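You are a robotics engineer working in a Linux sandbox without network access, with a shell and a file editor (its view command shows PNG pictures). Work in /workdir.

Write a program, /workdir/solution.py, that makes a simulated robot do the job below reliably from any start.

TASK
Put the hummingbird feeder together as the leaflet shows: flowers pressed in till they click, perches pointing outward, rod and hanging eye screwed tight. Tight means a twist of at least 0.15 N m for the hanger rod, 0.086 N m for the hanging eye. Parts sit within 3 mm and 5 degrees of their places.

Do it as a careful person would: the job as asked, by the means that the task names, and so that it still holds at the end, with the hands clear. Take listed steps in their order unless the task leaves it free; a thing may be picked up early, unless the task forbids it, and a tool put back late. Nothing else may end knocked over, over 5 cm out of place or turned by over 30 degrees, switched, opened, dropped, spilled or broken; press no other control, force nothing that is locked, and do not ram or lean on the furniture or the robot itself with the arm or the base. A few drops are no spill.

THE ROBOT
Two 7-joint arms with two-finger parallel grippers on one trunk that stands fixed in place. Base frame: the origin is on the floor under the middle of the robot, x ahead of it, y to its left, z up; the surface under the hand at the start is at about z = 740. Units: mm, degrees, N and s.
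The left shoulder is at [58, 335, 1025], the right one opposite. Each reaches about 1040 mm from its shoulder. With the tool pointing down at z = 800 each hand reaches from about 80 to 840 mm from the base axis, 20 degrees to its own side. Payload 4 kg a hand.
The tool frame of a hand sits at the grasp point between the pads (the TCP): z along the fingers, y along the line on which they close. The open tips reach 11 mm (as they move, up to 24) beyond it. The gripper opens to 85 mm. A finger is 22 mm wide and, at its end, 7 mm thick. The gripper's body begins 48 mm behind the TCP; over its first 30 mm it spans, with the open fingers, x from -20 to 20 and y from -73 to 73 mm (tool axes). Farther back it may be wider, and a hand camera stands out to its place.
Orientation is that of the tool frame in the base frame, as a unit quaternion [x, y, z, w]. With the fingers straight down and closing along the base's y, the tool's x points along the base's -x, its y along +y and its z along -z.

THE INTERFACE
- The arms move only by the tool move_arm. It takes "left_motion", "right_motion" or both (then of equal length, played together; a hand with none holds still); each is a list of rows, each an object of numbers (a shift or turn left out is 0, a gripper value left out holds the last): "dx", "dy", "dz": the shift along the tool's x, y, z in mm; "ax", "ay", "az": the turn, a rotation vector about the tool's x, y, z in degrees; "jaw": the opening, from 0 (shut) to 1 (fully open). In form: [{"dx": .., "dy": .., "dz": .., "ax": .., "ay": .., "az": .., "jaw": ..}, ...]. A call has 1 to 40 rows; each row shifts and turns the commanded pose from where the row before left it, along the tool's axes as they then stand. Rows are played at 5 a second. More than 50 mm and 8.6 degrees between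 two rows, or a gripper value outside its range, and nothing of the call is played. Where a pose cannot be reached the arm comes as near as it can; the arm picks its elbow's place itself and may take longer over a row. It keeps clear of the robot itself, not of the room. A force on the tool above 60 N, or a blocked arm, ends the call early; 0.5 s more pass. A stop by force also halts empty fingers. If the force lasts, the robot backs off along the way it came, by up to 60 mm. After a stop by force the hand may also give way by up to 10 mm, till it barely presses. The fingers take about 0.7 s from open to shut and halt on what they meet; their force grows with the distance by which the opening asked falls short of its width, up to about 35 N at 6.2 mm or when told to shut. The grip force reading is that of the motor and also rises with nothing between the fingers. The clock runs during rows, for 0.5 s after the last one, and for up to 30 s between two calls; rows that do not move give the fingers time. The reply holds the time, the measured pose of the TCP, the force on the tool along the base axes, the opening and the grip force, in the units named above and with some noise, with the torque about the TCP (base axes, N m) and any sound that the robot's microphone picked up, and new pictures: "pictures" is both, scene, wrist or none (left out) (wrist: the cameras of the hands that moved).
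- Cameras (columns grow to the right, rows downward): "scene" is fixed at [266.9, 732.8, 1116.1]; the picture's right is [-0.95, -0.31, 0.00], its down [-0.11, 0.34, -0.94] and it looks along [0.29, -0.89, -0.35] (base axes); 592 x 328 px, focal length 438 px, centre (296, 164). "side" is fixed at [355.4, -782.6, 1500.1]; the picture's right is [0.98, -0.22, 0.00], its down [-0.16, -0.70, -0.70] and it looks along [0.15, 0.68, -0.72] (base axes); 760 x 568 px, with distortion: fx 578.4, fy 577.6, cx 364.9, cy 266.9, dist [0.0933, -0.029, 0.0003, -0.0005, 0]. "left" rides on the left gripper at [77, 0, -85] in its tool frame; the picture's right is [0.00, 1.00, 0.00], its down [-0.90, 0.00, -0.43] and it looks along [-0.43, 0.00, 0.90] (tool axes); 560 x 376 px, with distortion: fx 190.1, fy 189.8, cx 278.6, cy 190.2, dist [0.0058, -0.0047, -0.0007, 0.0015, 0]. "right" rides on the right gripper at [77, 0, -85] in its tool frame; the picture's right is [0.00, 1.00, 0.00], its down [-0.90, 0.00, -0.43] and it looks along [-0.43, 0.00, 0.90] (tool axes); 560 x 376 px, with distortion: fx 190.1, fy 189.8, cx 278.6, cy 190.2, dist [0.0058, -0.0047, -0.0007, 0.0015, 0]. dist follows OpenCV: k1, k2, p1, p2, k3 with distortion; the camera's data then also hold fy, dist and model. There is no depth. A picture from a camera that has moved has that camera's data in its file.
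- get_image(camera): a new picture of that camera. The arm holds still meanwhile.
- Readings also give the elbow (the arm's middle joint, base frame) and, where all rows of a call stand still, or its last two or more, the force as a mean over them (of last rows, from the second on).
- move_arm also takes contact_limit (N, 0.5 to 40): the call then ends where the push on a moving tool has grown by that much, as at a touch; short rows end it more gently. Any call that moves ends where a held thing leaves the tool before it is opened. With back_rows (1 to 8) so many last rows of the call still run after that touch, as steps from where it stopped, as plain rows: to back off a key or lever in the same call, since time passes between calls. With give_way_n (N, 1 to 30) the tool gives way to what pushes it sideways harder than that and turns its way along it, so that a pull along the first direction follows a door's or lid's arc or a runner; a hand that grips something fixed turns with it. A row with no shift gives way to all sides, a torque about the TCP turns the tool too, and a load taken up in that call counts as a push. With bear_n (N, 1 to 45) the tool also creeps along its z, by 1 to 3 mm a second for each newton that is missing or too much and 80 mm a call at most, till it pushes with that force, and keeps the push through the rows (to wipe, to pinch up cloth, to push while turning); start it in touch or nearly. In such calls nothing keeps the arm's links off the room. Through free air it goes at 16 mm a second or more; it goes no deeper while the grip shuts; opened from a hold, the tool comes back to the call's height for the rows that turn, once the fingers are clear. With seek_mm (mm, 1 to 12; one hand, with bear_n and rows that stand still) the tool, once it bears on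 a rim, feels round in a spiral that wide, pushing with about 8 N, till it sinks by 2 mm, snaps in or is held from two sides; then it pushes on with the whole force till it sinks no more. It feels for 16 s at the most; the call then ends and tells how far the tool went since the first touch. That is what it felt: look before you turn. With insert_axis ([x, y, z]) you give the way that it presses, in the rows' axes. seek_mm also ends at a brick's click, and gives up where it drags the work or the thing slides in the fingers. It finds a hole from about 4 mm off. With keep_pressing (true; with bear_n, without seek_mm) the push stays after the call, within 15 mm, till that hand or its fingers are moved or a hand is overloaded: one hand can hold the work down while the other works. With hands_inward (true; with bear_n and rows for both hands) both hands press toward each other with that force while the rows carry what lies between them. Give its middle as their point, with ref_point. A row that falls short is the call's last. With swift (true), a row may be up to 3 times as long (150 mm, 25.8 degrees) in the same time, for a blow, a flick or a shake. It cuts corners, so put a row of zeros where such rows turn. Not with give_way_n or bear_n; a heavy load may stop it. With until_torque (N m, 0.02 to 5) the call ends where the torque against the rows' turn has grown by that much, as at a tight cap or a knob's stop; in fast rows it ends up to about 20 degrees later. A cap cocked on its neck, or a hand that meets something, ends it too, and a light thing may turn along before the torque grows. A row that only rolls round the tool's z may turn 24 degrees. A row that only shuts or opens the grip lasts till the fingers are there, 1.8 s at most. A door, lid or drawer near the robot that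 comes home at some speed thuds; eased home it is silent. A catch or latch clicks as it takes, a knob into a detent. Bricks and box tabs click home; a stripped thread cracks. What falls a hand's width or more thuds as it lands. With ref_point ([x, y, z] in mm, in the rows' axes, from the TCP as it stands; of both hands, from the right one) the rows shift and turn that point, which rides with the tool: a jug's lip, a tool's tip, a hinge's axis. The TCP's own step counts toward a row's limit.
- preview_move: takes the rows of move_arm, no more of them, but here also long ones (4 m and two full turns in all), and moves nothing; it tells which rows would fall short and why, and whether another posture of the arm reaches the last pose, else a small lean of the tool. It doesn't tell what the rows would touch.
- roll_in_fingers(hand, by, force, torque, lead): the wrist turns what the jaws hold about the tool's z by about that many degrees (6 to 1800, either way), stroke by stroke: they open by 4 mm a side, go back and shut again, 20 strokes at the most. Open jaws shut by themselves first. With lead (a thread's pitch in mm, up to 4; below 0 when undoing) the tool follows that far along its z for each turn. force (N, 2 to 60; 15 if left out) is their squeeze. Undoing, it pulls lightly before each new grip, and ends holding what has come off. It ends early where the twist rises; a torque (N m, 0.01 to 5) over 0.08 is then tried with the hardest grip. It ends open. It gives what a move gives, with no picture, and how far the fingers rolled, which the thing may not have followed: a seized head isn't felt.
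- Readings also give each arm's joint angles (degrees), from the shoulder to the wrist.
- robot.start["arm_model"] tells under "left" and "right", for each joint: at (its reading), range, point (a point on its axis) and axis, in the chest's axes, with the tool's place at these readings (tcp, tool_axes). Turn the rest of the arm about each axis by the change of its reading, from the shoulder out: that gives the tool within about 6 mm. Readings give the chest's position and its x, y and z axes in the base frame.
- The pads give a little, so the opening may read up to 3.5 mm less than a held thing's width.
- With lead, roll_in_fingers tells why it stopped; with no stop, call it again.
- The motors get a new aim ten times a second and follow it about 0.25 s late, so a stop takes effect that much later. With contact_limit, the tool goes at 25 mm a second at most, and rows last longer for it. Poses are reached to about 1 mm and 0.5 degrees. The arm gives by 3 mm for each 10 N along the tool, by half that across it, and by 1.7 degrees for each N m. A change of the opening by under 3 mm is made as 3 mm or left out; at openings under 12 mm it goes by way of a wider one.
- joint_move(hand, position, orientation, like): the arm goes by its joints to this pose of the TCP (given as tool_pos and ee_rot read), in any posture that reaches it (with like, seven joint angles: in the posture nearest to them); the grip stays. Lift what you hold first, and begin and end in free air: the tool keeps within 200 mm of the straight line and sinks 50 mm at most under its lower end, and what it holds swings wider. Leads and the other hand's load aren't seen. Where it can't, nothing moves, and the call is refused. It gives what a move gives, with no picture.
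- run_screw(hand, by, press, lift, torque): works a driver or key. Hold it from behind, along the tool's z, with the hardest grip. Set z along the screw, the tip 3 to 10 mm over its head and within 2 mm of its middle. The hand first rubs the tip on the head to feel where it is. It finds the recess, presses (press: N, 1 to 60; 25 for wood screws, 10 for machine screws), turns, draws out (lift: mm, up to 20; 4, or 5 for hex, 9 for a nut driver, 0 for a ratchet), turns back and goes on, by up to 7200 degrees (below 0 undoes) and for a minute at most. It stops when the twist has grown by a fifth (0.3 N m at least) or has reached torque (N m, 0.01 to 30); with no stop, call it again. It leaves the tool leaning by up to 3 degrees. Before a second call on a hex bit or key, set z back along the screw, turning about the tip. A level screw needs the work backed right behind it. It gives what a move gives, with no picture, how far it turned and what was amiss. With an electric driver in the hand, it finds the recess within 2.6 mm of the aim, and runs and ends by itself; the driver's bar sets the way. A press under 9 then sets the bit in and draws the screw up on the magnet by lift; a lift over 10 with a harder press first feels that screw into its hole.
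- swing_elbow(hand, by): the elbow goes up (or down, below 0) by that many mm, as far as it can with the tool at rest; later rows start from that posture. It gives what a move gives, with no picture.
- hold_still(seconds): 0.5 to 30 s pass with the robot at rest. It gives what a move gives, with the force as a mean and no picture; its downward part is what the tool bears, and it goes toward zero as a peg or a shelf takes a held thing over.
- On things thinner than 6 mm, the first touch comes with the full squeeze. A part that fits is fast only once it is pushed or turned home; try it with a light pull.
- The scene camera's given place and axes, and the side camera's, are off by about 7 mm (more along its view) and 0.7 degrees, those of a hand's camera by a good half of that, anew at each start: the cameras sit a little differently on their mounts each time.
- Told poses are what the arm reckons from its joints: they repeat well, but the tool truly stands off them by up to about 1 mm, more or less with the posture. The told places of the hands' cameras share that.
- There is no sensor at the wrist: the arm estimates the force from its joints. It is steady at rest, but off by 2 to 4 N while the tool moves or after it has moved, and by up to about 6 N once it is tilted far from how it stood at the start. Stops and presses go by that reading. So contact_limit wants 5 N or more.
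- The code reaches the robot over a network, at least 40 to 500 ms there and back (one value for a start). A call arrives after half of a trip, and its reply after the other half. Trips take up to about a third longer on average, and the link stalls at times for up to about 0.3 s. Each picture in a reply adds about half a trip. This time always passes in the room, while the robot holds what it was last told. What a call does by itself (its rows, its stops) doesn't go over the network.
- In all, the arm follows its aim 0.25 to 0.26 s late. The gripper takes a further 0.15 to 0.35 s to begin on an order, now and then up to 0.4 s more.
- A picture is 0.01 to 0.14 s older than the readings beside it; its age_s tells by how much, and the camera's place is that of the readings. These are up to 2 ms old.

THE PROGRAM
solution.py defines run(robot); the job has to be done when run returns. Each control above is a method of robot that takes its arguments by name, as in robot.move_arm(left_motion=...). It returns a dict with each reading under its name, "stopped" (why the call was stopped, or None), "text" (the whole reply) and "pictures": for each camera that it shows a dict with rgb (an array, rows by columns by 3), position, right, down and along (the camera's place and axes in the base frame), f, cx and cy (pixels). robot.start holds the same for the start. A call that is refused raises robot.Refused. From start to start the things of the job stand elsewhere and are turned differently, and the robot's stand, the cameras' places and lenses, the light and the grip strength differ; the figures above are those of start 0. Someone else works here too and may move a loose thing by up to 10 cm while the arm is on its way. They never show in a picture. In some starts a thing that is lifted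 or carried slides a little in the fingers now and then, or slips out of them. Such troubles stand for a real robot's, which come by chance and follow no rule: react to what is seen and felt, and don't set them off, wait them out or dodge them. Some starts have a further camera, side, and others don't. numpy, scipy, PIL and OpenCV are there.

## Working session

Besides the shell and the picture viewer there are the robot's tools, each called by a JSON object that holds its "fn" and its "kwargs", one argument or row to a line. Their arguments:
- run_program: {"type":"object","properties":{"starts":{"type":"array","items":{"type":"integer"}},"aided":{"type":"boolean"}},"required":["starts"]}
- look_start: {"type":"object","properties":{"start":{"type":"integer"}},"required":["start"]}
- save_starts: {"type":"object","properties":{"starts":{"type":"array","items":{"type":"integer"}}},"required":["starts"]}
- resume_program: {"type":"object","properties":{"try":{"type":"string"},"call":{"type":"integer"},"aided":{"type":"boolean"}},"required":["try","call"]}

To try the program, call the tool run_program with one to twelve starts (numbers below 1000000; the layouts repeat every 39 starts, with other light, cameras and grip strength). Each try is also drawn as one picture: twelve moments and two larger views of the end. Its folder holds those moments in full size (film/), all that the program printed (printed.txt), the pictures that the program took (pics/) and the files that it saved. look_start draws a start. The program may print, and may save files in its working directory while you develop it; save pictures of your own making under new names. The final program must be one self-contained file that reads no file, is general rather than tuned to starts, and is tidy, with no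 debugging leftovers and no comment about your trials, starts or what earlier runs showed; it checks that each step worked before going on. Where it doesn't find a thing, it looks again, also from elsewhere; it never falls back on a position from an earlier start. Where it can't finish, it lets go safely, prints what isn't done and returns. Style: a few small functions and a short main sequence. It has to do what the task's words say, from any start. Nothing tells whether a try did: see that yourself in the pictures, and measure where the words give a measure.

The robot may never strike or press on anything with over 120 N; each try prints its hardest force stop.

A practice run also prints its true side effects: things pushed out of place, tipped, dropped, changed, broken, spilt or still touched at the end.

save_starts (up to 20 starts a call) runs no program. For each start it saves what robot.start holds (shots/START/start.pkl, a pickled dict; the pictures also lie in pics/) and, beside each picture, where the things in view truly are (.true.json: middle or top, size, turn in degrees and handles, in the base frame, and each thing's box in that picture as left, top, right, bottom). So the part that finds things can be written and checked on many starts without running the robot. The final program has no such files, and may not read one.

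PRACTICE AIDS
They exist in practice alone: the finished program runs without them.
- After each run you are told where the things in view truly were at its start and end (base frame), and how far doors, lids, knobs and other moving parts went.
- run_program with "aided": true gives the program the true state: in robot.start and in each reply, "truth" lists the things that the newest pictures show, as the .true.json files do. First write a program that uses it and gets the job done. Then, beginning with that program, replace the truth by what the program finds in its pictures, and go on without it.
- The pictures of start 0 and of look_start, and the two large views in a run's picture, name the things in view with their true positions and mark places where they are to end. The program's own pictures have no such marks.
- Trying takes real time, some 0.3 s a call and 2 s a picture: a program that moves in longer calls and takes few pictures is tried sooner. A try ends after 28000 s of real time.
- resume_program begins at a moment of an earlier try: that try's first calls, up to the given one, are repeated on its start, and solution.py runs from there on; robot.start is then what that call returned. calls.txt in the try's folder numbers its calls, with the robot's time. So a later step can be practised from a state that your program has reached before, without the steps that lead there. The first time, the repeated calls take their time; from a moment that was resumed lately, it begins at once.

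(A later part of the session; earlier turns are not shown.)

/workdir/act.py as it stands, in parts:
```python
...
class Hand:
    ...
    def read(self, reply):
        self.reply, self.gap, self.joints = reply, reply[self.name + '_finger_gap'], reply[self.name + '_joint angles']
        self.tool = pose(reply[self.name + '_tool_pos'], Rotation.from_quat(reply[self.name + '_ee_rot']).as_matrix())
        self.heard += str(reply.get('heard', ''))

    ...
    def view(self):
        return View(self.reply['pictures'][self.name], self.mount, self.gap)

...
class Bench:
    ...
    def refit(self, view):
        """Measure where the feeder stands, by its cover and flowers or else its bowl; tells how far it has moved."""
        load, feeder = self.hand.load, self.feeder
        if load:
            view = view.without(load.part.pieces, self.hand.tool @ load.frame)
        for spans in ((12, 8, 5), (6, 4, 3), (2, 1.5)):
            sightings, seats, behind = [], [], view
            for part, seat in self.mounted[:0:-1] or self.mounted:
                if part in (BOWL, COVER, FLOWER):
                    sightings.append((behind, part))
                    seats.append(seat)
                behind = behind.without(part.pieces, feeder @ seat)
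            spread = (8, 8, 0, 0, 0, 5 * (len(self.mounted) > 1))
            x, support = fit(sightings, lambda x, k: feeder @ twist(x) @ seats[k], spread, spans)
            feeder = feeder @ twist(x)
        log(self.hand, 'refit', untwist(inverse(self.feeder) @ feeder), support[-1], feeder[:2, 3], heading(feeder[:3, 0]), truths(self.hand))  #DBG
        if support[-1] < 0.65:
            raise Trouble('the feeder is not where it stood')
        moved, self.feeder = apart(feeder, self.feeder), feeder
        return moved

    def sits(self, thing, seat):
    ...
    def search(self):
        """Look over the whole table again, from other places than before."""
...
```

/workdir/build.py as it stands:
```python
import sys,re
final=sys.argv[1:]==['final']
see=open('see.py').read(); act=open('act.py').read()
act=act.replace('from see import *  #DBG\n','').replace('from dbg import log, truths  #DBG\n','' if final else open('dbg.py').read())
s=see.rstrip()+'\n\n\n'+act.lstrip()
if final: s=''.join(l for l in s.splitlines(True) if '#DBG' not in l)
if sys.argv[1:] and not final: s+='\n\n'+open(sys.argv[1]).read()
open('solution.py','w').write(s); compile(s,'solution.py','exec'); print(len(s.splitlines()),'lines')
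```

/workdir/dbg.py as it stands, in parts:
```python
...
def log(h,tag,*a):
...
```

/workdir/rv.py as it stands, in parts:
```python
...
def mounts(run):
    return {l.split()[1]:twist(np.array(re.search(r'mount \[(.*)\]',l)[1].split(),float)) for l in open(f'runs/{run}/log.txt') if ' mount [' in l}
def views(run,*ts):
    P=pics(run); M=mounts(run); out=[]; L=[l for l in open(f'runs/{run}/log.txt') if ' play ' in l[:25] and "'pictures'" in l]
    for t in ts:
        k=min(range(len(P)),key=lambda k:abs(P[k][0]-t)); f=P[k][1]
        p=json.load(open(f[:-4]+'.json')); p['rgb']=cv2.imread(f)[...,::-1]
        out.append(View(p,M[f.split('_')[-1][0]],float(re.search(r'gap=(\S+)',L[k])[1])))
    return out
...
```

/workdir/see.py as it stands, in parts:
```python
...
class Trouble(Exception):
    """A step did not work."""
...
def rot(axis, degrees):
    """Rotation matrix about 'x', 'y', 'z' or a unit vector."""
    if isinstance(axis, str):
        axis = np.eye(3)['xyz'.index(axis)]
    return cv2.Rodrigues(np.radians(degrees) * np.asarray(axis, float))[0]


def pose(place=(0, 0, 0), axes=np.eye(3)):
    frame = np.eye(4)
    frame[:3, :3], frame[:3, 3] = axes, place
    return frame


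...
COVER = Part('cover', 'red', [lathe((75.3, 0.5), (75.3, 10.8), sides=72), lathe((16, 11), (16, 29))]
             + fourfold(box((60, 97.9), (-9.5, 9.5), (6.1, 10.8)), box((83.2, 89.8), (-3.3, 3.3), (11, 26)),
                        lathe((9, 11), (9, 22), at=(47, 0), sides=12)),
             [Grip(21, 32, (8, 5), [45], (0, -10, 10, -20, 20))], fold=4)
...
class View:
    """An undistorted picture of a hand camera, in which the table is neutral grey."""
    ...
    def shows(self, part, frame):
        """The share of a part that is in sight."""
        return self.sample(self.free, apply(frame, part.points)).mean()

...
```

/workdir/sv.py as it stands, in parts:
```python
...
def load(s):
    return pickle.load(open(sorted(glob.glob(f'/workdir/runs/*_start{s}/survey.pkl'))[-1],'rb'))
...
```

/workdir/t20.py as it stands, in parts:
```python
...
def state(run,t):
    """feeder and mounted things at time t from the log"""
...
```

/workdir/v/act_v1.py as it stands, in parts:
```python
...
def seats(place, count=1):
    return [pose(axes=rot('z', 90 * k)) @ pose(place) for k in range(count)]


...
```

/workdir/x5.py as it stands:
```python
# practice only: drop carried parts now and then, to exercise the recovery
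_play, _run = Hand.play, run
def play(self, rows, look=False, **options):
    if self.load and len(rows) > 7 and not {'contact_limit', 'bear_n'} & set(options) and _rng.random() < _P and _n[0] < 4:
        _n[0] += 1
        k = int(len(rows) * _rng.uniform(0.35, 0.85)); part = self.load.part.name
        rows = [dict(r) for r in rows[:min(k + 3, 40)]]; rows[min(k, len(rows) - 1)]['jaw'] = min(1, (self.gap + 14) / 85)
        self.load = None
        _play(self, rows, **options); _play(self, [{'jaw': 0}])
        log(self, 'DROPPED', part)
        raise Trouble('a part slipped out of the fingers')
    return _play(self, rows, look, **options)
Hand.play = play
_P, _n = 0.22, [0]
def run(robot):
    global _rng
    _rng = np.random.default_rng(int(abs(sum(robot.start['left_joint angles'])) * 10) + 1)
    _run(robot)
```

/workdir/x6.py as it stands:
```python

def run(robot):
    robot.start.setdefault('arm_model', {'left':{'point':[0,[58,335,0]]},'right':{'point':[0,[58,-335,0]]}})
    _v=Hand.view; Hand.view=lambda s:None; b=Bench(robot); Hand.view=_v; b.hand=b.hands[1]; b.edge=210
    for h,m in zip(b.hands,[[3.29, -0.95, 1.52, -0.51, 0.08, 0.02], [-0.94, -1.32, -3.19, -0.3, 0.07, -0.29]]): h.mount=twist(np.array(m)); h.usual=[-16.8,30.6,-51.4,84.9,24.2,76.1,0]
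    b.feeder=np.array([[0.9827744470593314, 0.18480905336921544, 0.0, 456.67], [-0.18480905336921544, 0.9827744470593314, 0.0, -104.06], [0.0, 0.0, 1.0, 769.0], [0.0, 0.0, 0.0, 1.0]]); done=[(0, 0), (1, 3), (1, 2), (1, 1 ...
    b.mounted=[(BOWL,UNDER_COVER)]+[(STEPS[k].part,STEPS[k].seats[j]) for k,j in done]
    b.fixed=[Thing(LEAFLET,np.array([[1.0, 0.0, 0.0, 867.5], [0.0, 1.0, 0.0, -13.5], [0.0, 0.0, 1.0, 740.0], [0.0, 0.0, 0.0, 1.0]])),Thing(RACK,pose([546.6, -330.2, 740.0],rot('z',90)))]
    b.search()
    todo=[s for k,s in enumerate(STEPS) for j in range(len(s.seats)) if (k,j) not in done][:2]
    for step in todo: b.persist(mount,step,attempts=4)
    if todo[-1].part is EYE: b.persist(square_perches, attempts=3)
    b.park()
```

View /workdir/v/m.png

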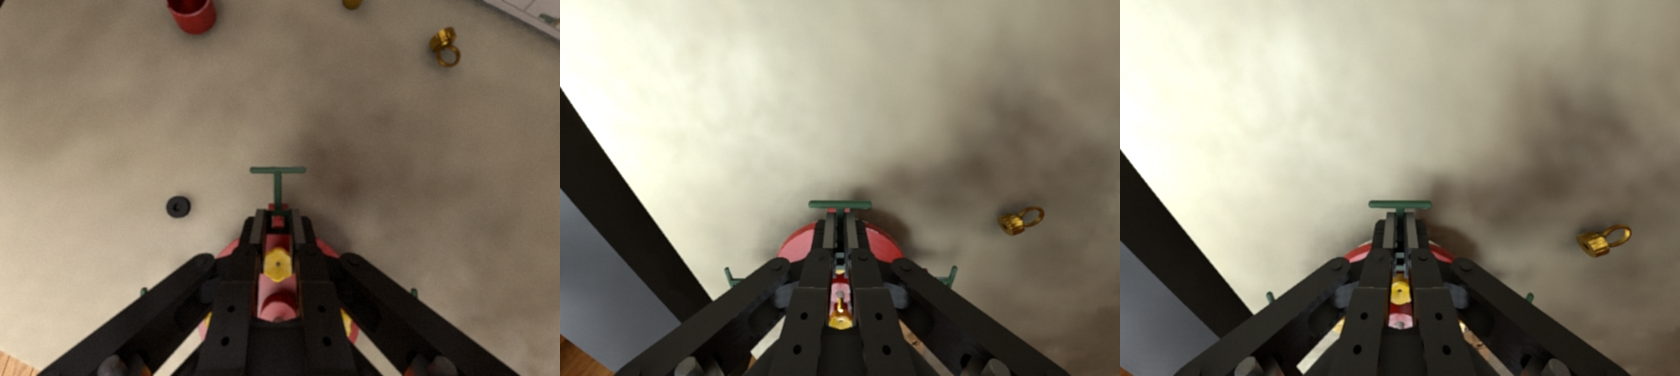

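```bash
cd /workdir && python - <<'E'
a=open('act.py').read()
def r(t,o,n):
    assert t.count(o)==1,(t.count(o),o); return t.replace(o,n)
a=r(a,'''        if support[-1] < 0.65:
            raise Trouble('the feeder is not where it stood')
''','''        if support[-1] < 0.65:
            if view.shows(sightings[-1][1], self.feeder @ seats[-1]) < 0.1:  # the hand hides it
                return 0
            raise Trouble('the feeder is not where it stood')
''')
open('act.py','w').write(a)
E
python - <<'E'
from t20 import *
import json
for run,t in (('028_start37',420.2),):
    v=views(run,t)[0]; F,K=state(run,t); print(v.shows(COVER,F))
L=[l for l in open('runs/030_start18/log.txt') if ' play ' in l[:25] and "'pictures'" in l]
import glob
Fs=sorted(glob.glob('runs/030_start18/pics/*.png'),key=lambda f:int(re.search(r'/(\d+)_\w+.png',f)[1])); M=mounts('028_start18')
for l,f in zip(L,Fs):
    if l.startswith(('[614.2','[618.2')):
        p=json.load(open(f[:-4]+'.json')); p['rgb']=cv2.imread(f)[...,::-1]; v=View(p,M['r'],float(re.search(r'gap=(\S+)',l)[1])); print(v.shows(COVER,pose((457.2,-103.8,769),rot('z',-10.2))))
E
python build.py x6.py
```

```text
0.11413043478260869
0.11141304347826086
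0.021739130434782608
1549 lines
```

{"fn": "resume_program", "kwargs": {
  "try": "028_start18",
  "call": 179,
  "aided": true
}}

```text
start 18: the program ran to its end; ended at 651 s after 39 calls; force stops 0; side effects: none; picture: runs/031_start18/film.png
truly, at the start (base frame, mm): nectar bowl middle [456.0, -105.0, 778.0], turned 147.0 degrees; feeder cover middle [672.0, 165.0, 754.0], turned -14.0 degrees; green perch middle [493.0, -493.0, 748.0], turned -117.0 degrees; green perch middle [644.0, -264.0, 748.0], turned 148.0 degrees; green perch middle [634.0, -532.0, 748.0], turned 34.0 degrees; green perch middle [649.0, -443.0, 748.0], turned -16.0 degrees; sealing washer middle [662.0, 350.0, 744.0], turned 153.0 degrees; ant moat middle [743.0, 342.0, 755.0], turned 59.0 degrees; feeder flower middle [551.0, -281.0, 756.0], turned -159.0 degrees; feeder flower middle [635.0, -334.0, 750.0], turned 115.0 degrees; feeder flower middle [691.0, -328.0, 750.0], turned -51.0 degrees; feeder flower middle [567.0, -473.0, 750.0], turned 50.0 degrees; hanger rod middle [587.0, 352.0, 804.0], turned -57.0 degrees; hanging eye middle [672.0, -80.0, 752.0], turned 109.0 degrees
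truly, at the end (base frame, mm): nectar bowl middle [457.0, -104.0, 778.0], turned 146.0 degrees; feeder cover middle [457.0, -105.0, 783.0], turned -55.0 degrees; green perch middle [439.0, -206.0, 788.0], turned -100.0 degrees; green perch middle [355.0, -87.0, 788.0], turned 170.0 degrees; green perch middle [474.0, -3.0, 788.0], turned 79.0 degrees; green perch middle [558.0, -122.0, 788.0], turned -10.0 degrees; sealing washer middle [456.0, -104.0, 802.0], turned 85.0 degrees; ant moat middle [743.0, 342.0, 755.0], turned 59.0 degrees; feeder flower middle [503.0, -113.0, 792.0], turned 112.0 degrees; feeder flower middle [465.0, -58.0, 792.0], turned 106.0 degrees; feeder flower middle [410.0, -97.0, 792.0], turned -22.0 degrees; feeder flower middle [449.0, -151.0, 792.0], turned 86.0 degrees; hanger rod middle [587.0, 352.0, 804.0], turned -57.0 degrees; hanging eye middle [672.0, -80.0, 752.0], turned 109.0 degrees
```

```bash
cd /workdir && sed -i 's/self.feeder @ seats\[-1\]) < 0.1:/self.feeder @ seats[-1]) < 0.15:/' act.py && grep -n "hand hides it" act.py && cp see.py v/see_v7.py && cp act.py v/act_v7.py && python build.py x5.py
```

```text
420:            if view.shows(sightings[-1][1], self.feeder @ seats[-1]) < 0.15:  # the hand hides it
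1554 lines
```

{"fn": "run_program", "kwargs": {
  "starts": [43,44,46,47,48,49,50,51,53,55,56,58],
  "aided": true
}}

```text
start 43: the program ran to its end; ended at 1041 s after 432 calls; force stops 0; side effects: none; picture: runs/032_start43/film.png
truly, at the start (base frame, mm): nectar bowl middle [627.0, -139.0, 778.0], turned -91.0 degrees; feeder cover middle [691.0, 90.0, 754.0], turned 131.0 degrees; green perch middle [456.0, -227.0, 748.0], turned -25.0 degrees; green perch middle [668.0, -260.0, 748.0], turned -159.0 degrees; green perch middle [771.0, -503.0, 748.0], turned 0.0 degrees; green perch middle [454.0, -580.0, 748.0], turned -106.0 degrees; sealing washer middle [478.0, 201.0, 744.0], turned 68.0 degrees; ant moat middle [522.0, 86.0, 755.0], turned -132.0 degrees; feeder flower middle [589.0, -273.0, 750.0], turned 62.0 degrees; feeder flower middle [762.0, -202.0, 750.0], turned -122.0 degrees; feeder flower middle [453.0, -502.0, 750.0], turned -46.0 degrees; feeder flower middle [708.0, -405.0, 750.0], turned -70.0 degrees; hanger rod middle [719.0, 254.0, 804.0], turned -109.0 degrees; hanging eye middle [771.0, -130.0, 752.0], turned 135.0 degrees
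truly, at the end (base frame, mm): nectar bowl middle [498.0, -77.0, 778.0], turned -164.0 degrees; feeder cover middle [498.0, -77.0, 783.0], turned 25.0 degrees; green perch middle [463.0, -175.0, 788.0], turned -109.0 degrees; green perch middle [400.0, -43.0, 788.0], turned 161.0 degrees; green perch middle [595.0, -111.0, 788.0], turned -18.0 degrees; green perch middle [532.0, 20.0, 788.0], turned 71.0 degrees; sealing washer middle [498.0, -77.0, 802.0], turned -51.0 degrees; ant moat middle [498.0, -78.0, 911.0], turned 168.0 degrees; feeder flower middle [542.0, -93.0, 792.0], turned -4.0 degrees; feeder flower middle [482.0, -122.0, 792.0], turned 173.0 degrees; feeder flower middle [453.0, -62.0, 792.0], turned -85.0 degrees; feeder flower middle [513.0, -33.0, 792.0], turned -91.0 degrees; hanger rod middle [498.0, -77.0, 870.0], turned -127.0 degrees; hanging eye middle [497.0, -77.0, 947.0], turned 54.0 degrees
Trying again: the fingers missed the cover.
Trying again: a part slipped out of the fingers.
Trying again: a part slipped out of the fingers.
Trying again: a part slipped out of the fingers.
The feeder is put together.

start 44: the program ran to its end; ended at 1050 s after 421 calls; force stops 0; side effects: none; picture: runs/032_start44/film.png
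truly, at the start (base frame, mm): nectar bowl middle [581.0, -185.0, 778.0], turned -109.0 degrees; feeder cover middle [447.0, 32.0, 754.0], turned 156.0 degrees; green perch middle [480.0, -504.0, 748.0], turned -36.0 degrees; green perch middle [429.0, -335.0, 748.0], turned 99.0 degrees; green perch middle [738.0, -249.0, 748.0], turned 37.0 degrees; green perch middle [675.0, -558.0, 748.0], turned -33.0 degrees; sealing washer middle [590.0, 293.0, 744.0], turned -57.0 degrees; ant moat middle [687.0, 189.0, 755.0], turned 136.0 degrees; feeder flower middle [726.0, -494.0, 750.0], turned -177.0 degrees; feeder flower middle [427.0, -216.0, 750.0], turned -82.0 degrees; feeder flower middle [601.0, -563.0, 750.0], turned -39.0 degrees; feeder flower middle [743.0, -574.0, 750.0], turned -76.0 degrees; hanger rod middle [608.0, 234.0, 804.0], turned -126.0 degrees; hanging eye middle [656.0, -343.0, 752.0], turned 147.0 degrees
truly, at the end (base frame, mm): nectar bowl middle [366.0, 200.0, 778.0], turned -171.0 degrees; feeder cover middle [367.0, 199.0, 783.0], turned 2.0 degrees; green perch middle [297.0, 123.0, 788.0], turned -129.0 degrees; green perch middle [290.0, 269.0, 788.0], turned 141.0 degrees; green perch middle [436.0, 276.0, 788.0], turned 49.0 degrees; green perch middle [443.0, 130.0, 788.0], turned -40.0 degrees; sealing washer middle [367.0, 200.0, 802.0], turned 172.0 degrees; ant moat middle [366.0, 199.0, 911.0], turned 70.0 degrees; feeder flower middle [335.0, 165.0, 792.0], turned -83.0 degrees; feeder flower middle [401.0, 167.0, 792.0], turned 171.0 degrees; feeder flower middle [399.0, 234.0, 792.0], turned -60.0 degrees; feeder flower middle [332.0, 231.0, 792.0], turned -105.0 degrees; hanger rod middle [366.0, 200.0, 870.0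], turned 33.0 degrees; hanging eye middle [366.0, 200.0, 947.0], turned -97.0 degrees
Trying again: a part slipped out of the fingers.
Trying again: a part slipped out of the fingers.
Trying again: a part slipped out of the fingers.
Trying again: a part slipped out of the fingers.
The feeder is put together.

start 46: the program ran to its end; ended at 1095 s after 350 calls; force stops 0; side effects: hf flower0 on the floor; picture: runs/032_start46/film.png
truly, at the start (base frame, mm): nectar bowl middle [704.0, 53.0, 778.0], turned -71.0 degrees; feeder cover middle [501.0, 185.0, 754.0], turned 94.0 degrees; green perch middle [433.0, 20.0, 748.0], turned 175.0 degrees; green perch middle [691.0, -144.0, 748.0], turned 120.0 degrees; green perch middle [621.0, -325.0, 748.0], turned 121.0 degrees; green perch middle [712.0, -225.0, 748.0], turned 48.0 degrees; sealing washer middle [655.0, 222.0, 744.0], turned -115.0 degrees; ant moat middle [532.0, 419.0, 755.0], turned -143.0 degrees; feeder flower middle [588.0, -397.0, 750.0], turned -162.0 degrees; feeder flower middle [707.0, -330.0, 750.0], turned -1.0 degrees; feeder flower middle [352.0, -111.0, 750.0], turned -44.0 degrees; feeder flower middle [483.0, -274.0, 750.0], turned -162.0 degrees; hanger rod middle [642.0, 303.0, 804.0], turned -73.0 degrees; hanging eye middle [622.0, -82.0, 752.0], turned 176.0 degrees
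truly, at the end (base frame, mm): nectar bowl middle [340.0, 169.0, 778.0], turned 157.0 degrees; feeder cover middle [341.0, 169.0, 783.0], turned 4.0 degrees; green perch middle [433.0, 21.0, 748.0], turned 174.0 degrees; green perch middle [691.0, -144.0, 748.0], turned 120.0 degrees; green perch middle [621.0, -325.0, 748.0], turned 121.0 degrees; green perch middle [712.0, -225.0, 748.0], turned 48.0 degrees; sealing washer middle [655.0, 222.0, 744.0], turned -115.0 degrees; ant moat middle [532.0, 419.0, 755.0], turned -143.0 degrees; feeder flower middle [876.0, 2025.0, 13.0], turned 66.0 degrees; feeder flower middle [305.0, 200.0, 792.0], turned 22.0 degrees; feeder flower middle [310.0, 133.0, 792.0], turned -75.0 degrees; feeder flower middle [371.0, 205.0, 792.0], turned 171.0 degrees; hanger rod middle [642.0, 303.0, 804.0], turned -73.0 degrees; hanging eye middle [622.0, -82.0, 752.0], turned 176.0 degrees
Trying again: a part slipped out of the fingers.
Trying again: a part slipped out of the fingers.
Trying again: a part slipped out of the fingers.
Trying again: a part slipped out of the fingers.
Trying again: a part slipped out of the fingers.
Trying again: found no way to take the flower.
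Trying again: found no way to take the flower.
Trying again: a part slipped out of the fingers.
Trying again: found no way to take the flower.
Trying again: found no way to take the flower.
Trying again: found no way to take the flower.
Trying again: found no way to take the flower.
Not done: found no way to take the flower. Parts left: flower, perch, perch, perch, perch, washer, rod, moat, eye

start 47: the program ran to its end; ended at 1112 s after 444 calls; force stops 0; side effects: none; picture: runs/032_start47/film.png
truly, at the start (base frame, mm): nectar bowl middle [534.0, -82.0, 778.0], turned 125.0 degrees; feeder cover middle [806.0, 162.0, 754.0], turned -69.0 degrees; green perch middle [760.0, -357.0, 748.0], turned 176.0 degrees; green perch middle [879.0, -50.0, 748.0], turned -168.0 degrees; green perch middle [750.0, -212.0, 748.0], turned -145.0 degrees; green perch middle [741.0, -428.0, 748.0], turned 173.0 degrees; sealing washer middle [665.0, 66.0, 744.0], turned 48.0 degrees; ant moat middle [625.0, 148.0, 755.0], turned -103.0 degrees; feeder flower middle [699.0, -120.0, 750.0], turned 106.0 degrees; feeder flower middle [425.0, -399.0, 750.0], turned 135.0 degrees; feeder flower middle [677.0, 11.0, 750.0], turned -107.0 degrees; feeder flower middle [879.0, -353.0, 750.0], turned 74.0 degrees; hanger rod middle [722.0, 356.0, 804.0], turned -74.0 degrees; hanging eye middle [728.0, -298.0, 752.0], turned -99.0 degrees
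truly, at the end (base frame, mm): nectar bowl middle [449.0, 162.0, 778.0], turned 19.0 degrees; feeder cover middle [450.0, 162.0, 783.0], turned 160.0 degrees; green perch middle [543.0, 205.0, 788.0], turned 24.0 degrees; green perch middle [493.0, 68.0, 788.0], turned -62.0 degrees; green perch middle [406.0, 255.0, 788.0], turned 117.0 degrees; green perch middle [356.0, 118.0, 788.0], turned -152.0 degrees; sealing washer middle [450.0, 162.0, 802.0], turned -69.0 degrees; ant moat middle [449.0, 162.0, 911.0], turned -167.0 degrees; feeder flower middle [407.0, 142.0, 792.0], turned 2.0 degrees; feeder flower middle [492.0, 181.0, 792.0], turned 70.0 degrees; feeder flower middle [430.0, 204.0, 792.0], turned 146.0 degrees; feeder flower middle [469.0, 119.0, 792.0], turned 40.0 degrees; hanger rod middle [449.0, 162.0, 870.0], turned -54.0 degrees; hanging eye middle [449.0, 161.0, 947.0], turned 75.0 degrees
Trying again: a part slipped out of the fingers.
Trying again: found no way to take the flower.
Trying again: a part slipped out of the fingers.
Trying again: a part slipped out of the fingers.
Trying again: a part slipped out of the fingers.
Trying again: a perch does not point outward.
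The feeder is put together.

start 48: the program ran to its end; ended at 1096 s after 451 calls; force stops 0; side effects: none; picture: runs/032_start48/film.png
truly, at the start (base frame, mm): nectar bowl middle [415.0, 68.0, 778.0], turned 29.0 degrees; feeder cover middle [613.0, 243.0, 754.0], turned 88.0 degrees; green perch middle [690.0, 8.0, 748.0], turned 8.0 degrees; green perch middle [619.0, -331.0, 748.0], turned 97.0 degrees; green perch middle [371.0, -166.0, 748.0], turned -136.0 degrees; green perch middle [740.0, -358.0, 748.0], turned 95.0 degrees; sealing washer middle [453.0, 304.0, 744.0], turned 163.0 degrees; ant moat middle [354.0, 288.0, 755.0], turned -84.0 degrees; feeder flower middle [496.0, -443.0, 750.0], turned -66.0 degrees; feeder flower middle [726.0, -72.0, 750.0], turned -175.0 degrees; feeder flower middle [388.0, -361.0, 750.0], turned 26.0 degrees; feeder flower middle [741.0, -145.0, 750.0], turned 17.0 degrees; hanger rod middle [669.0, 380.0, 804.0], turned -63.0 degrees; hanging eye middle [559.0, 37.0, 752.0], turned 47.0 degrees; feeder leaflet middle [899.0, -17.0, 873.0], turned -93.0 degrees
truly, at the end (base frame, mm): nectar bowl middle [433.0, 94.0, 778.0], turned -96.0 degrees; feeder cover middle [433.0, 94.0, 783.0], turned -63.0 degrees; green perch middle [464.0, 192.0, 788.0], turned 74.0 degrees; green perch middle [531.0, 63.0, 788.0], turned -16.0 degrees; green perch middle [334.0, 125.0, 788.0], turned 165.0 degrees; green perch middle [401.0, -4.0, 788.0], turned -106.0 degrees; sealing washer middle [433.0, 94.0, 802.0], turned 4.0 degrees; ant moat middle [433.0, 94.0, 911.0], turned -148.0 degrees; feeder flower middle [388.0, 109.0, 792.0], turned -122.0 degrees; feeder flower middle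 [418.0, 49.0, 792.0], turned 108.0 degrees; feeder flower middle [477.0, 79.0, 792.0], turned -37.0 degrees; feeder flower middle [447.0, 139.0, 792.0], turned -50.0 degrees; hanger rod middle [433.0, 94.0, 870.0], turned -59.0 degrees; hanging eye middle [433.0, 95.0, 947.0], turned -108.0 degrees
Trying again: a part slipped out of the fingers.
Trying again: a part slipped out of the fingers.
Trying again: a part slipped out of the fingers.
Trying again: a part slipped out of the fingers.
Trying again: the washer did not go in.
The feeder is put together.

start 49: the program ran to its end; ended at 1394 s after 511 calls; force stops 0; side effects: none; picture: runs/032_start49/film.png
truly, at the start (base frame, mm): nectar bowl middle [511.0, -29.0, 778.0], turned 87.0 degrees; feeder cover middle [566.0, 250.0, 754.0], turned -65.0 degrees; green perch middle [760.0, 96.0, 748.0], turned 146.0 degrees; green perch middle [451.0, -343.0, 748.0], turned 90.0 degrees; green perch middle [651.0, -309.0, 748.0], turned 83.0 degrees; green perch middle [485.0, -428.0, 748.0], turned -137.0 degrees; sealing washer middle [562.0, 78.0, 744.0], turned 118.0 degrees; ant moat middle [754.0, 439.0, 755.0], turned -52.0 degrees; feeder flower middle [481.0, -149.0, 750.0], turned 168.0 degrees; feeder flower middle [622.0, -108.0, 750.0], turned -119.0 degrees; feeder flower middle [723.0, -447.0, 750.0], turned -44.0 degrees; feeder flower middle [722.0, -75.0, 750.0], turned 72.0 degrees; hanger rod middle [826.0, 315.0, 804.0], turned -64.0 degrees; hanging eye middle [677.0, 107.0, 752.0], turned 62.0 degrees
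truly, at the end (base frame, mm): nectar bowl middle [346.0, 189.0, 778.0], turned 57.0 degrees; feeder cover middle [345.0, 189.0, 783.0], turned -144.0 degrees; green perch middle [447.0, 173.0, 788.0], turned -9.0 degrees; green perch middle [243.0, 205.0, 788.0], turned 171.0 degrees; green perch middle [361.0, 291.0, 788.0], turned 82.0 degrees; green perch middle [329.0, 87.0, 788.0], turned -99.0 degrees; sealing washer middle [346.0, 189.0, 802.0], turned 60.0 degrees; ant moat middle [346.0, 190.0, 911.0], turned -133.0 degrees; feeder flower middle [338.0, 143.0, 792.0], turned -178.0 degrees; feeder flower middle [299.0, 196.0, 792.0], turned -76.0 degrees; feeder flower middle [353.0, 235.0, 792.0], turned -24.0 degrees; feeder flower middle [392.0, 181.0, 792.0], turned 55.0 degrees; hanger rod middle [346.0, 189.0, 870.0], turned 24.0 degrees; hanging eye middle [345.0, 189.0, 947.0], turned -4.0 degrees
Trying again: a part slipped out of the fingers.
Trying again: a part slipped out of the fingers.
Trying again: a part slipped out of the fingers.
Trying again: found no way to take the flower.
Trying again: a part slipped out of the fingers.
Trying again: a part slipped out of the fingers.
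Trying again: the fingers missed the perch.
The feeder is put together.

start 50: the program ran to its end; ended at 268 s after 117 calls; force stops 0; side effects: none; picture: runs/032_start50/film.png
truly, at the start (base frame, mm): nectar bowl middle [591.0, -42.0, 778.0], turned -175.0 degrees; feeder cover middle [641.0, 173.0, 754.0], turned 178.0 degrees; green perch middle [308.0, -323.0, 748.0], turned -179.0 degrees; green perch middle [781.0, -251.0, 748.0], turned -174.0 degrees; green perch middle [762.0, -318.0, 748.0], turned 175.0 degrees; green perch middle [456.0, -42.0, 748.0], turned -63.0 degrees; sealing washer middle [489.0, 373.0, 744.0], turned -36.0 degrees; ant moat middle [404.0, 128.0, 755.0], turned 26.0 degrees; feeder flower middle [691.0, -301.0, 750.0], turned -148.0 degrees; feeder flower middle [701.0, -75.0, 750.0], turned 167.0 degrees; feeder flower middle [474.0, -115.0, 750.0], turned -51.0 degrees; feeder flower middle [606.0, -443.0, 750.0], turned -53.0 degrees; hanger rod middle [702.0, 335.0, 804.0], turned -79.0 degrees; hanging eye middle [559.0, -305.0, 752.0], turned -101.0 degrees
truly, at the end (base frame, mm): nectar bowl middle [340.0, -181.0, 778.0], turned -174.0 degrees; feeder cover middle [641.0, 173.0, 754.0], turned 178.0 degrees; green perch middle [308.0, -323.0, 748.0], turned -179.0 degrees; green perch middle [781.0, -251.0, 748.0], turned -174.0 degrees; green perch middle [762.0, -318.0, 748.0], turned 175.0 degrees; green perch middle [456.0, -42.0, 748.0], turned -63.0 degrees; sealing washer middle [489.0, 373.0, 744.0], turned -36.0 degrees; ant moat middle [404.0, 128.0, 755.0], turned 26.0 degrees; feeder flower middle [691.0, -301.0, 750.0], turned -148.0 degrees; feeder flower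 middle [701.0, -75.0, 750.0], turned 167.0 degrees; feeder flower middle [474.0, -115.0, 750.0], turned -51.0 degrees; feeder flower middle [606.0, -443.0, 750.0], turned -53.0 degrees; hanger rod middle [702.0, 335.0, 804.0], turned -79.0 degrees; hanging eye middle [559.0, -305.0, 752.0], turned -101.0 degrees
Trying again: a pose was out of reach.
Trying again: a pose was out of reach.
Trying again: a pose was out of reach.
Trying again: a pose was out of reach.
Trying again: a pose was out of reach.
Trying again: a pose was out of reach.
Trying again: a pose was out of reach.
Trying again: a pose was out of reach.
Trying again: a pose was out of reach.
Not done: a part slipped out of the fingers. Parts left: cover, flower, flower, flower, flower, perch, perch, perch, perch, washer, rod, moat, eye

start 51: the program ran to its end; ended at 1403 s after 464 calls; force stops 0; side effects: none; picture: runs/032_start51/film.png
truly, at the start (base frame, mm): nectar bowl middle [658.0, -54.0, 778.0], turned -173.0 degrees; feeder cover middle [652.0, 213.0, 754.0], turned -105.0 degrees; green perch middle [538.0, -54.0, 748.0], turned 75.0 degrees; green perch middle [429.0, -65.0, 748.0], turned -161.0 degrees; green perch middle [732.0, -282.0, 748.0], turned -80.0 degrees; green perch middle [412.0, -149.0, 748.0], turned 96.0 degrees; sealing washer middle [433.0, 339.0, 744.0], turned 33.0 degrees; ant moat middle [450.0, 232.0, 755.0], turned 26.0 degrees; feeder flower middle [660.0, -236.0, 750.0], turned 168.0 degrees; feeder flower middle [758.0, -350.0, 750.0], turned -146.0 degrees; feeder flower middle [604.0, -432.0, 750.0], turned 138.0 degrees; feeder flower middle [552.0, -421.0, 750.0], turned -74.0 degrees; hanger rod middle [594.0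, 348.0, 804.0], turned -105.0 degrees; hanging eye middle [396.0, 33.0, 752.0], turned 9.0 degrees; feeder leaflet middle [897.0, 22.0, 873.0], turned -84.0 degrees
truly, at the end (base frame, mm): nectar bowl middle [334.0, 160.0, 778.0], turned 111.0 degrees; feeder cover middle [334.0, 160.0, 783.0], turned 147.0 degrees; green perch middle [357.0, 60.0, 788.0], turned -74.0 degrees; green perch middle [234.0, 137.0, 788.0], turned -166.0 degrees; green perch middle [311.0, 261.0, 788.0], turned 104.0 degrees; green perch middle [435.0, 183.0, 788.0], turned 14.0 degrees; sealing washer middle [334.0, 161.0, 802.0], turned -103.0 degrees; ant moat middle [334.0, 161.0, 911.0], turned -39.0 degrees; feeder flower middle [288.0, 150.0, 792.0], turned 115.0 degrees; feeder flower middle [380.0, 170.0, 792.0], turned 117.0 degrees; feeder flower middle [344.0, 114.0, 792.0], turned 101.0 degrees; feeder flower middle [324.0, 206.0, 792.0], turned 126.0 degrees; hanger rod middle [334.0, 160.0, 870.0], turned -76.0 degrees; hanging eye middle [333.0, 160.0, 947.0], turned -10.0 degrees
Trying again: the fingers missed the flower.
Trying again: a part slipped out of the fingers.
Trying again: a part slipped out of the fingers.
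Trying again: a part slipped out of the fingers.
Trying again: a part slipped out of the fingers.
Trying again: found no way to take the flower.
The feeder is put together.

start 53: the program ran to its end; ended at 964 s after 346 calls; force stops 0; side effects: hf flower1 on the floor; picture: runs/032_start53/film.png
truly, at the start (base frame, mm): nectar bowl middle [624.0, -127.0, 778.0], turned -84.0 degrees; feeder cover middle [541.0, 99.0, 754.0], turned 116.0 degrees; green perch middle [485.0, -173.0, 748.0], turned 175.0 degrees; green perch middle [405.0, -482.0, 748.0], turned 78.0 degrees; green perch middle [615.0, -419.0, 748.0], turned 97.0 degrees; green perch middle [747.0, -304.0, 748.0], turned -152.0 degrees; sealing washer middle [672.0, 300.0, 744.0], turned -176.0 degrees; ant moat middle [778.0, 31.0, 755.0], turned 133.0 degrees; feeder flower middle [676.0, -326.0, 750.0], turned -155.0 degrees; feeder flower middle [606.0, -288.0, 750.0], turned -96.0 degrees; feeder flower middle [771.0, -190.0, 750.0], turned 49.0 degrees; feeder flower middle [489.0, -331.0, 750.0], turned 142.0 degrees; hanger rod middle [772.0, 221.0, 804.0], turned -58.0 degrees; hanging eye middle [769.0, -96.0, 752.0], turned -149.0 degrees
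truly, at the end (base frame, mm): nectar bowl middle [361.0, -20.0, 778.0], turned -108.0 degrees; feeder cover middle [361.0, -20.0, 783.0], turned 45.0 degrees; green perch middle [485.0, -173.0, 748.0], turned 175.0 degrees; green perch middle [405.0, -482.0, 748.0], turned 78.0 degrees; green perch middle [615.0, -419.0, 748.0], turned 97.0 degrees; green perch middle [747.0, -304.0, 748.0], turned -152.0 degrees; sealing washer middle [672.0, 300.0, 744.0], turned -176.0 degrees; ant moat middle [778.0, 31.0, 755.0], turned 133.0 degrees; feeder flower middle [408.0, -20.0, 792.0], turned -162.0 degrees; feeder flower middle [357.0, 536.0, 13.0], turned -115.0 degrees; feeder flower middle [361.0, -67.0, 792.0], turned -22.0 degrees; feeder flower middle [314.0, -20.0, 792.0], turned 135.0 degrees; hanger rod middle [772.0, 221.0, 804.0], turned -58.0 degrees; hanging eye middle [769.0, -96.0, 752.0], turned -149.0 degrees
Trying again: a part slipped out of the fingers.
Trying again: a part slipped out of the fingers.
Trying again: a part slipped out of the fingers.
Trying again: a part slipped out of the fingers.
Trying again: found no way to take the flower.
Trying again: found no way to take the flower.
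Trying again: found no way to take the flower.
Trying again: found no way to take the flower.
Trying again: found no way to take the flower.
Trying again: found no way to take the flower.
Trying again: found no way to take the flower.
Not done: found no way to take the flower. Parts left: flower, perch, perch, perch, perch, washer, rod, moat, eye

start 55: the program ran to its end; ended at 1158 s after 373 calls; force stops 0; side effects: hf flower2 on the floor; picture: runs/032_start55/film.png
truly, at the start (base frame, mm): nectar bowl middle [535.0, 10.0, 778.0], turned 89.0 degrees; feeder cover middle [516.0, 220.0, 754.0], turned -125.0 degrees; green perch middle [406.0, -87.0, 748.0], turned 60.0 degrees; green perch middle [817.0, -292.0, 748.0], turned -97.0 degrees; green perch middle [278.0, -233.0, 748.0], turned 68.0 degrees; green perch middle [575.0, -189.0, 748.0], turned 86.0 degrees; sealing washer middle [675.0, 93.0, 744.0], turned 92.0 degrees; ant moat middle [569.0, 418.0, 755.0], turned 63.0 degrees; feeder flower middle [729.0, -196.0, 750.0], turned 146.0 degrees; feeder flower middle [632.0, -197.0, 750.0], turned -145.0 degrees; feeder flower middle [361.0, -408.0, 750.0], turned 51.0 degrees; feeder flower middle [595.0, -330.0, 750.0], turned 130.0 degrees; hanger rod middle [760.0, 343.0, 804.0], turned -78.0 degrees; hanging eye middle [699.0, -104.0, 752.0], turned -36.0 degrees
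truly, at the end (base frame, mm): nectar bowl middle [382.0, 99.0, 778.0], turned -102.0 degrees; feeder cover middle [382.0, 99.0, 783.0], turned 12.0 degrees; green perch middle [406.0, -87.0, 748.0], turned 60.0 degrees; green perch middle [817.0, -292.0, 748.0], turned -97.0 degrees; green perch middle [278.0, -233.0, 748.0], turned 68.0 degrees; green perch middle [575.0, -189.0, 748.0], turned 86.0 degrees; sealing washer middle [675.0, 93.0, 744.0], turned 92.0 degrees; ant moat middle [569.0, 418.0, 755.0], turned 63.0 degrees; feeder flower middle [342.0, 125.0, 792.0], turned 20.0 degrees; feeder flower middle [356.0, 60.0, 792.0], turned 60.0 degrees; feeder flower middle [502.0, -876.0, 9.0], turned -159.0 degrees; feeder flower middle [407.0, 138.0, 792.0], turned 5.0 degrees; hanger rod middle [760.0, 343.0, 804.0], turned -78.0 degrees; hanging eye middle [699.0, -104.0, 752.0], turned -36.0 degrees
Trying again: a part slipped out of the fingers.
Trying again: a part slipped out of the fingers.
Trying again: a part slipped out of the fingers.
Trying again: a part slipped out of the fingers.
Trying again: found no way to take the flower.
Trying again: found no way to take the flower.
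Trying again: found no way to take the flower.
Trying again: found no way to take the flower.
Trying again: found no way to take the flower.
Trying again: found no way to take the flower.
Trying again: found no way to take the flower.
Trying again: found no way to take the flower.
Not done: found no way to take the flower. Parts left: flower, perch, perch, perch, perch, washer, rod, moat, eye

start 56: the program ran to its end; ended at 1001 s after 430 calls; force stops 0; side effects: none; picture: runs/032_start56/film.png
truly, at the start (base frame, mm): nectar bowl middle [549.0, 27.0, 778.0], turned -174.0 degrees; feeder cover middle [565.0, 240.0, 754.0], turned 0.0 degrees; green perch middle [703.0, -52.0, 748.0], turned 168.0 degrees; green perch middle [596.0, -393.0, 748.0], turned 113.0 degrees; green perch middle [270.0, -240.0, 748.0], turned 100.0 degrees; green perch middle [718.0, -127.0, 748.0], turned 148.0 degrees; sealing washer middle [409.0, 257.0, 744.0], turned -126.0 degrees; ant moat middle [839.0, 241.0, 755.0], turned 71.0 degrees; feeder flower middle [640.0, -102.0, 750.0], turned -2.0 degrees; feeder flower middle [574.0, -98.0, 750.0], turned 108.0 degrees; feeder flower middle [441.0, -11.0, 750.0], turned -179.0 degrees; feeder flower middle [631.0, -149.0, 750.0], turned -52.0 degrees; hanger rod middle [771.0, 255.0, 804.0], turned -109.0 degrees; hanging eye middle [319.0, -124.0, 752.0], turned 62.0 degrees
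truly, at the end (base frame, mm): nectar bowl middle [339.0, 132.0, 778.0], turned 83.0 degrees; feeder cover middle [339.0, 132.0, 783.0], turned -161.0 degrees; green perch middle [294.0, 39.0, 788.0], turned -113.0 degrees; green perch middle [432.0, 87.0, 788.0], turned -23.0 degrees; green perch middle [384.0, 225.0, 788.0], turned 66.0 degrees; green perch middle [246.0, 177.0, 788.0], turned 155.0 degrees; sealing washer middle [339.0, 133.0, 802.0], turned 103.0 degrees; ant moat middle [339.0, 133.0, 911.0], turned -37.0 degrees; feeder flower middle [360.0, 174.0, 792.0], turned 87.0 degrees; feeder flower middle [297.0, 153.0, 792.0], turned 30.0 degrees; feeder flower middle [318.0, 90.0, 792.0], turned 45.0 degrees; feeder flower middle [381.0, 111.0, 792.0], turned -136.0 degrees; hanger rod middle [339.0, 132.0, 870.0], turned 152.0 degrees; hanging eye middle [339.0, 132.0, 947.0], turned 166.0 degrees
Trying again: a part slipped out of the fingers.
Trying again: a part slipped out of the fingers.
Trying again: a part slipped out of the fingers.
Trying again: a part slipped out of the fingers.
The feeder is put together.

start 58: the program ran to its end; ended at 1246 s after 427 calls; force stops 0; side effects: hf perch0 on the floor; picture: runs/032_start58/film.png
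truly, at the start (base frame, mm): nectar bowl middle [719.0, -110.0, 778.0], turned -88.0 degrees; feeder cover middle [699.0, 198.0, 754.0], turned 94.0 degrees; green perch middle [501.0, -61.0, 748.0], turned -168.0 degrees; green perch middle [490.0, -154.0, 748.0], turned 88.0 degrees; green perch middle [730.0, -250.0, 748.0], turned -22.0 degrees; green perch middle [589.0, -524.0, 748.0], turned 139.0 degrees; sealing washer middle [464.0, 182.0, 744.0], turned -119.0 degrees; ant moat middle [678.0, 350.0, 755.0], turned 162.0 degrees; feeder flower middle [811.0, -348.0, 750.0], turned -178.0 degrees; feeder flower middle [501.0, -216.0, 750.0], turned 13.0 degrees; feeder flower middle [396.0, -212.0, 750.0], turned -173.0 degrees; feeder flower middle [495.0, -363.0, 750.0], turned 49.0 degrees; hanger rod middle [845.0, 322.0, 804.0], turned -63.0 degrees; hanging eye middle [640.0, -287.0, 752.0], turned 153.0 degrees
truly, at the end (base frame, mm): nectar bowl middle [521.0, 29.0, 778.0], turned -83.0 degrees; feeder cover middle [521.0, 29.0, 783.0], turned 34.0 degrees; green perch middle [384.0, 247.0, 5.0], turned 8.0 degrees; green perch middle [540.0, 131.0, 788.0], turned 81.0 degrees; green perch middle [503.0, -72.0, 788.0], turned -96.0 degrees; green perch middle [419.0, 47.0, 788.0], turned 174.0 degrees; sealing washer middle [464.0, 182.0, 744.0], turned -119.0 degrees; ant moat middle [678.0, 350.0, 755.0], turned 162.0 degrees; feeder flower middle [567.0, 21.0, 792.0], turned -164.0 degrees; feeder flower middle [529.0, 76.0, 792.0], turned 19.0 degrees; feeder flower middle [474.0, 38.0, 792.0], turned 168.0 degrees; feeder flower middle [512.0, -17.0, 792.0], turned 74.0 degrees; hanger rod middle [845.0, 322.0, 804.0], turned -63.0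 degrees; hanging eye middle [640.0, -287.0, 752.0], turned 153.0 degrees
Trying again: a part slipped out of the fingers.
Trying again: a part slipped out of the fingers.
Trying again: a part slipped out of the fingers.
Trying again: a part slipped out of the fingers.
Trying again: found no way to take the perch.
Trying again: a part slipped out of the fingers.
Trying again: found no way to take the perch.
Trying again: found no way to take the perch.
Trying again: found no way to take the perch.
Trying again: found no way to take the perch.
Trying again: found no way to take the perch.
Trying again: a part slipped out of the fingers.
Not done: found no way to take the perch. Parts left: perch, washer, rod, moat, eye
```

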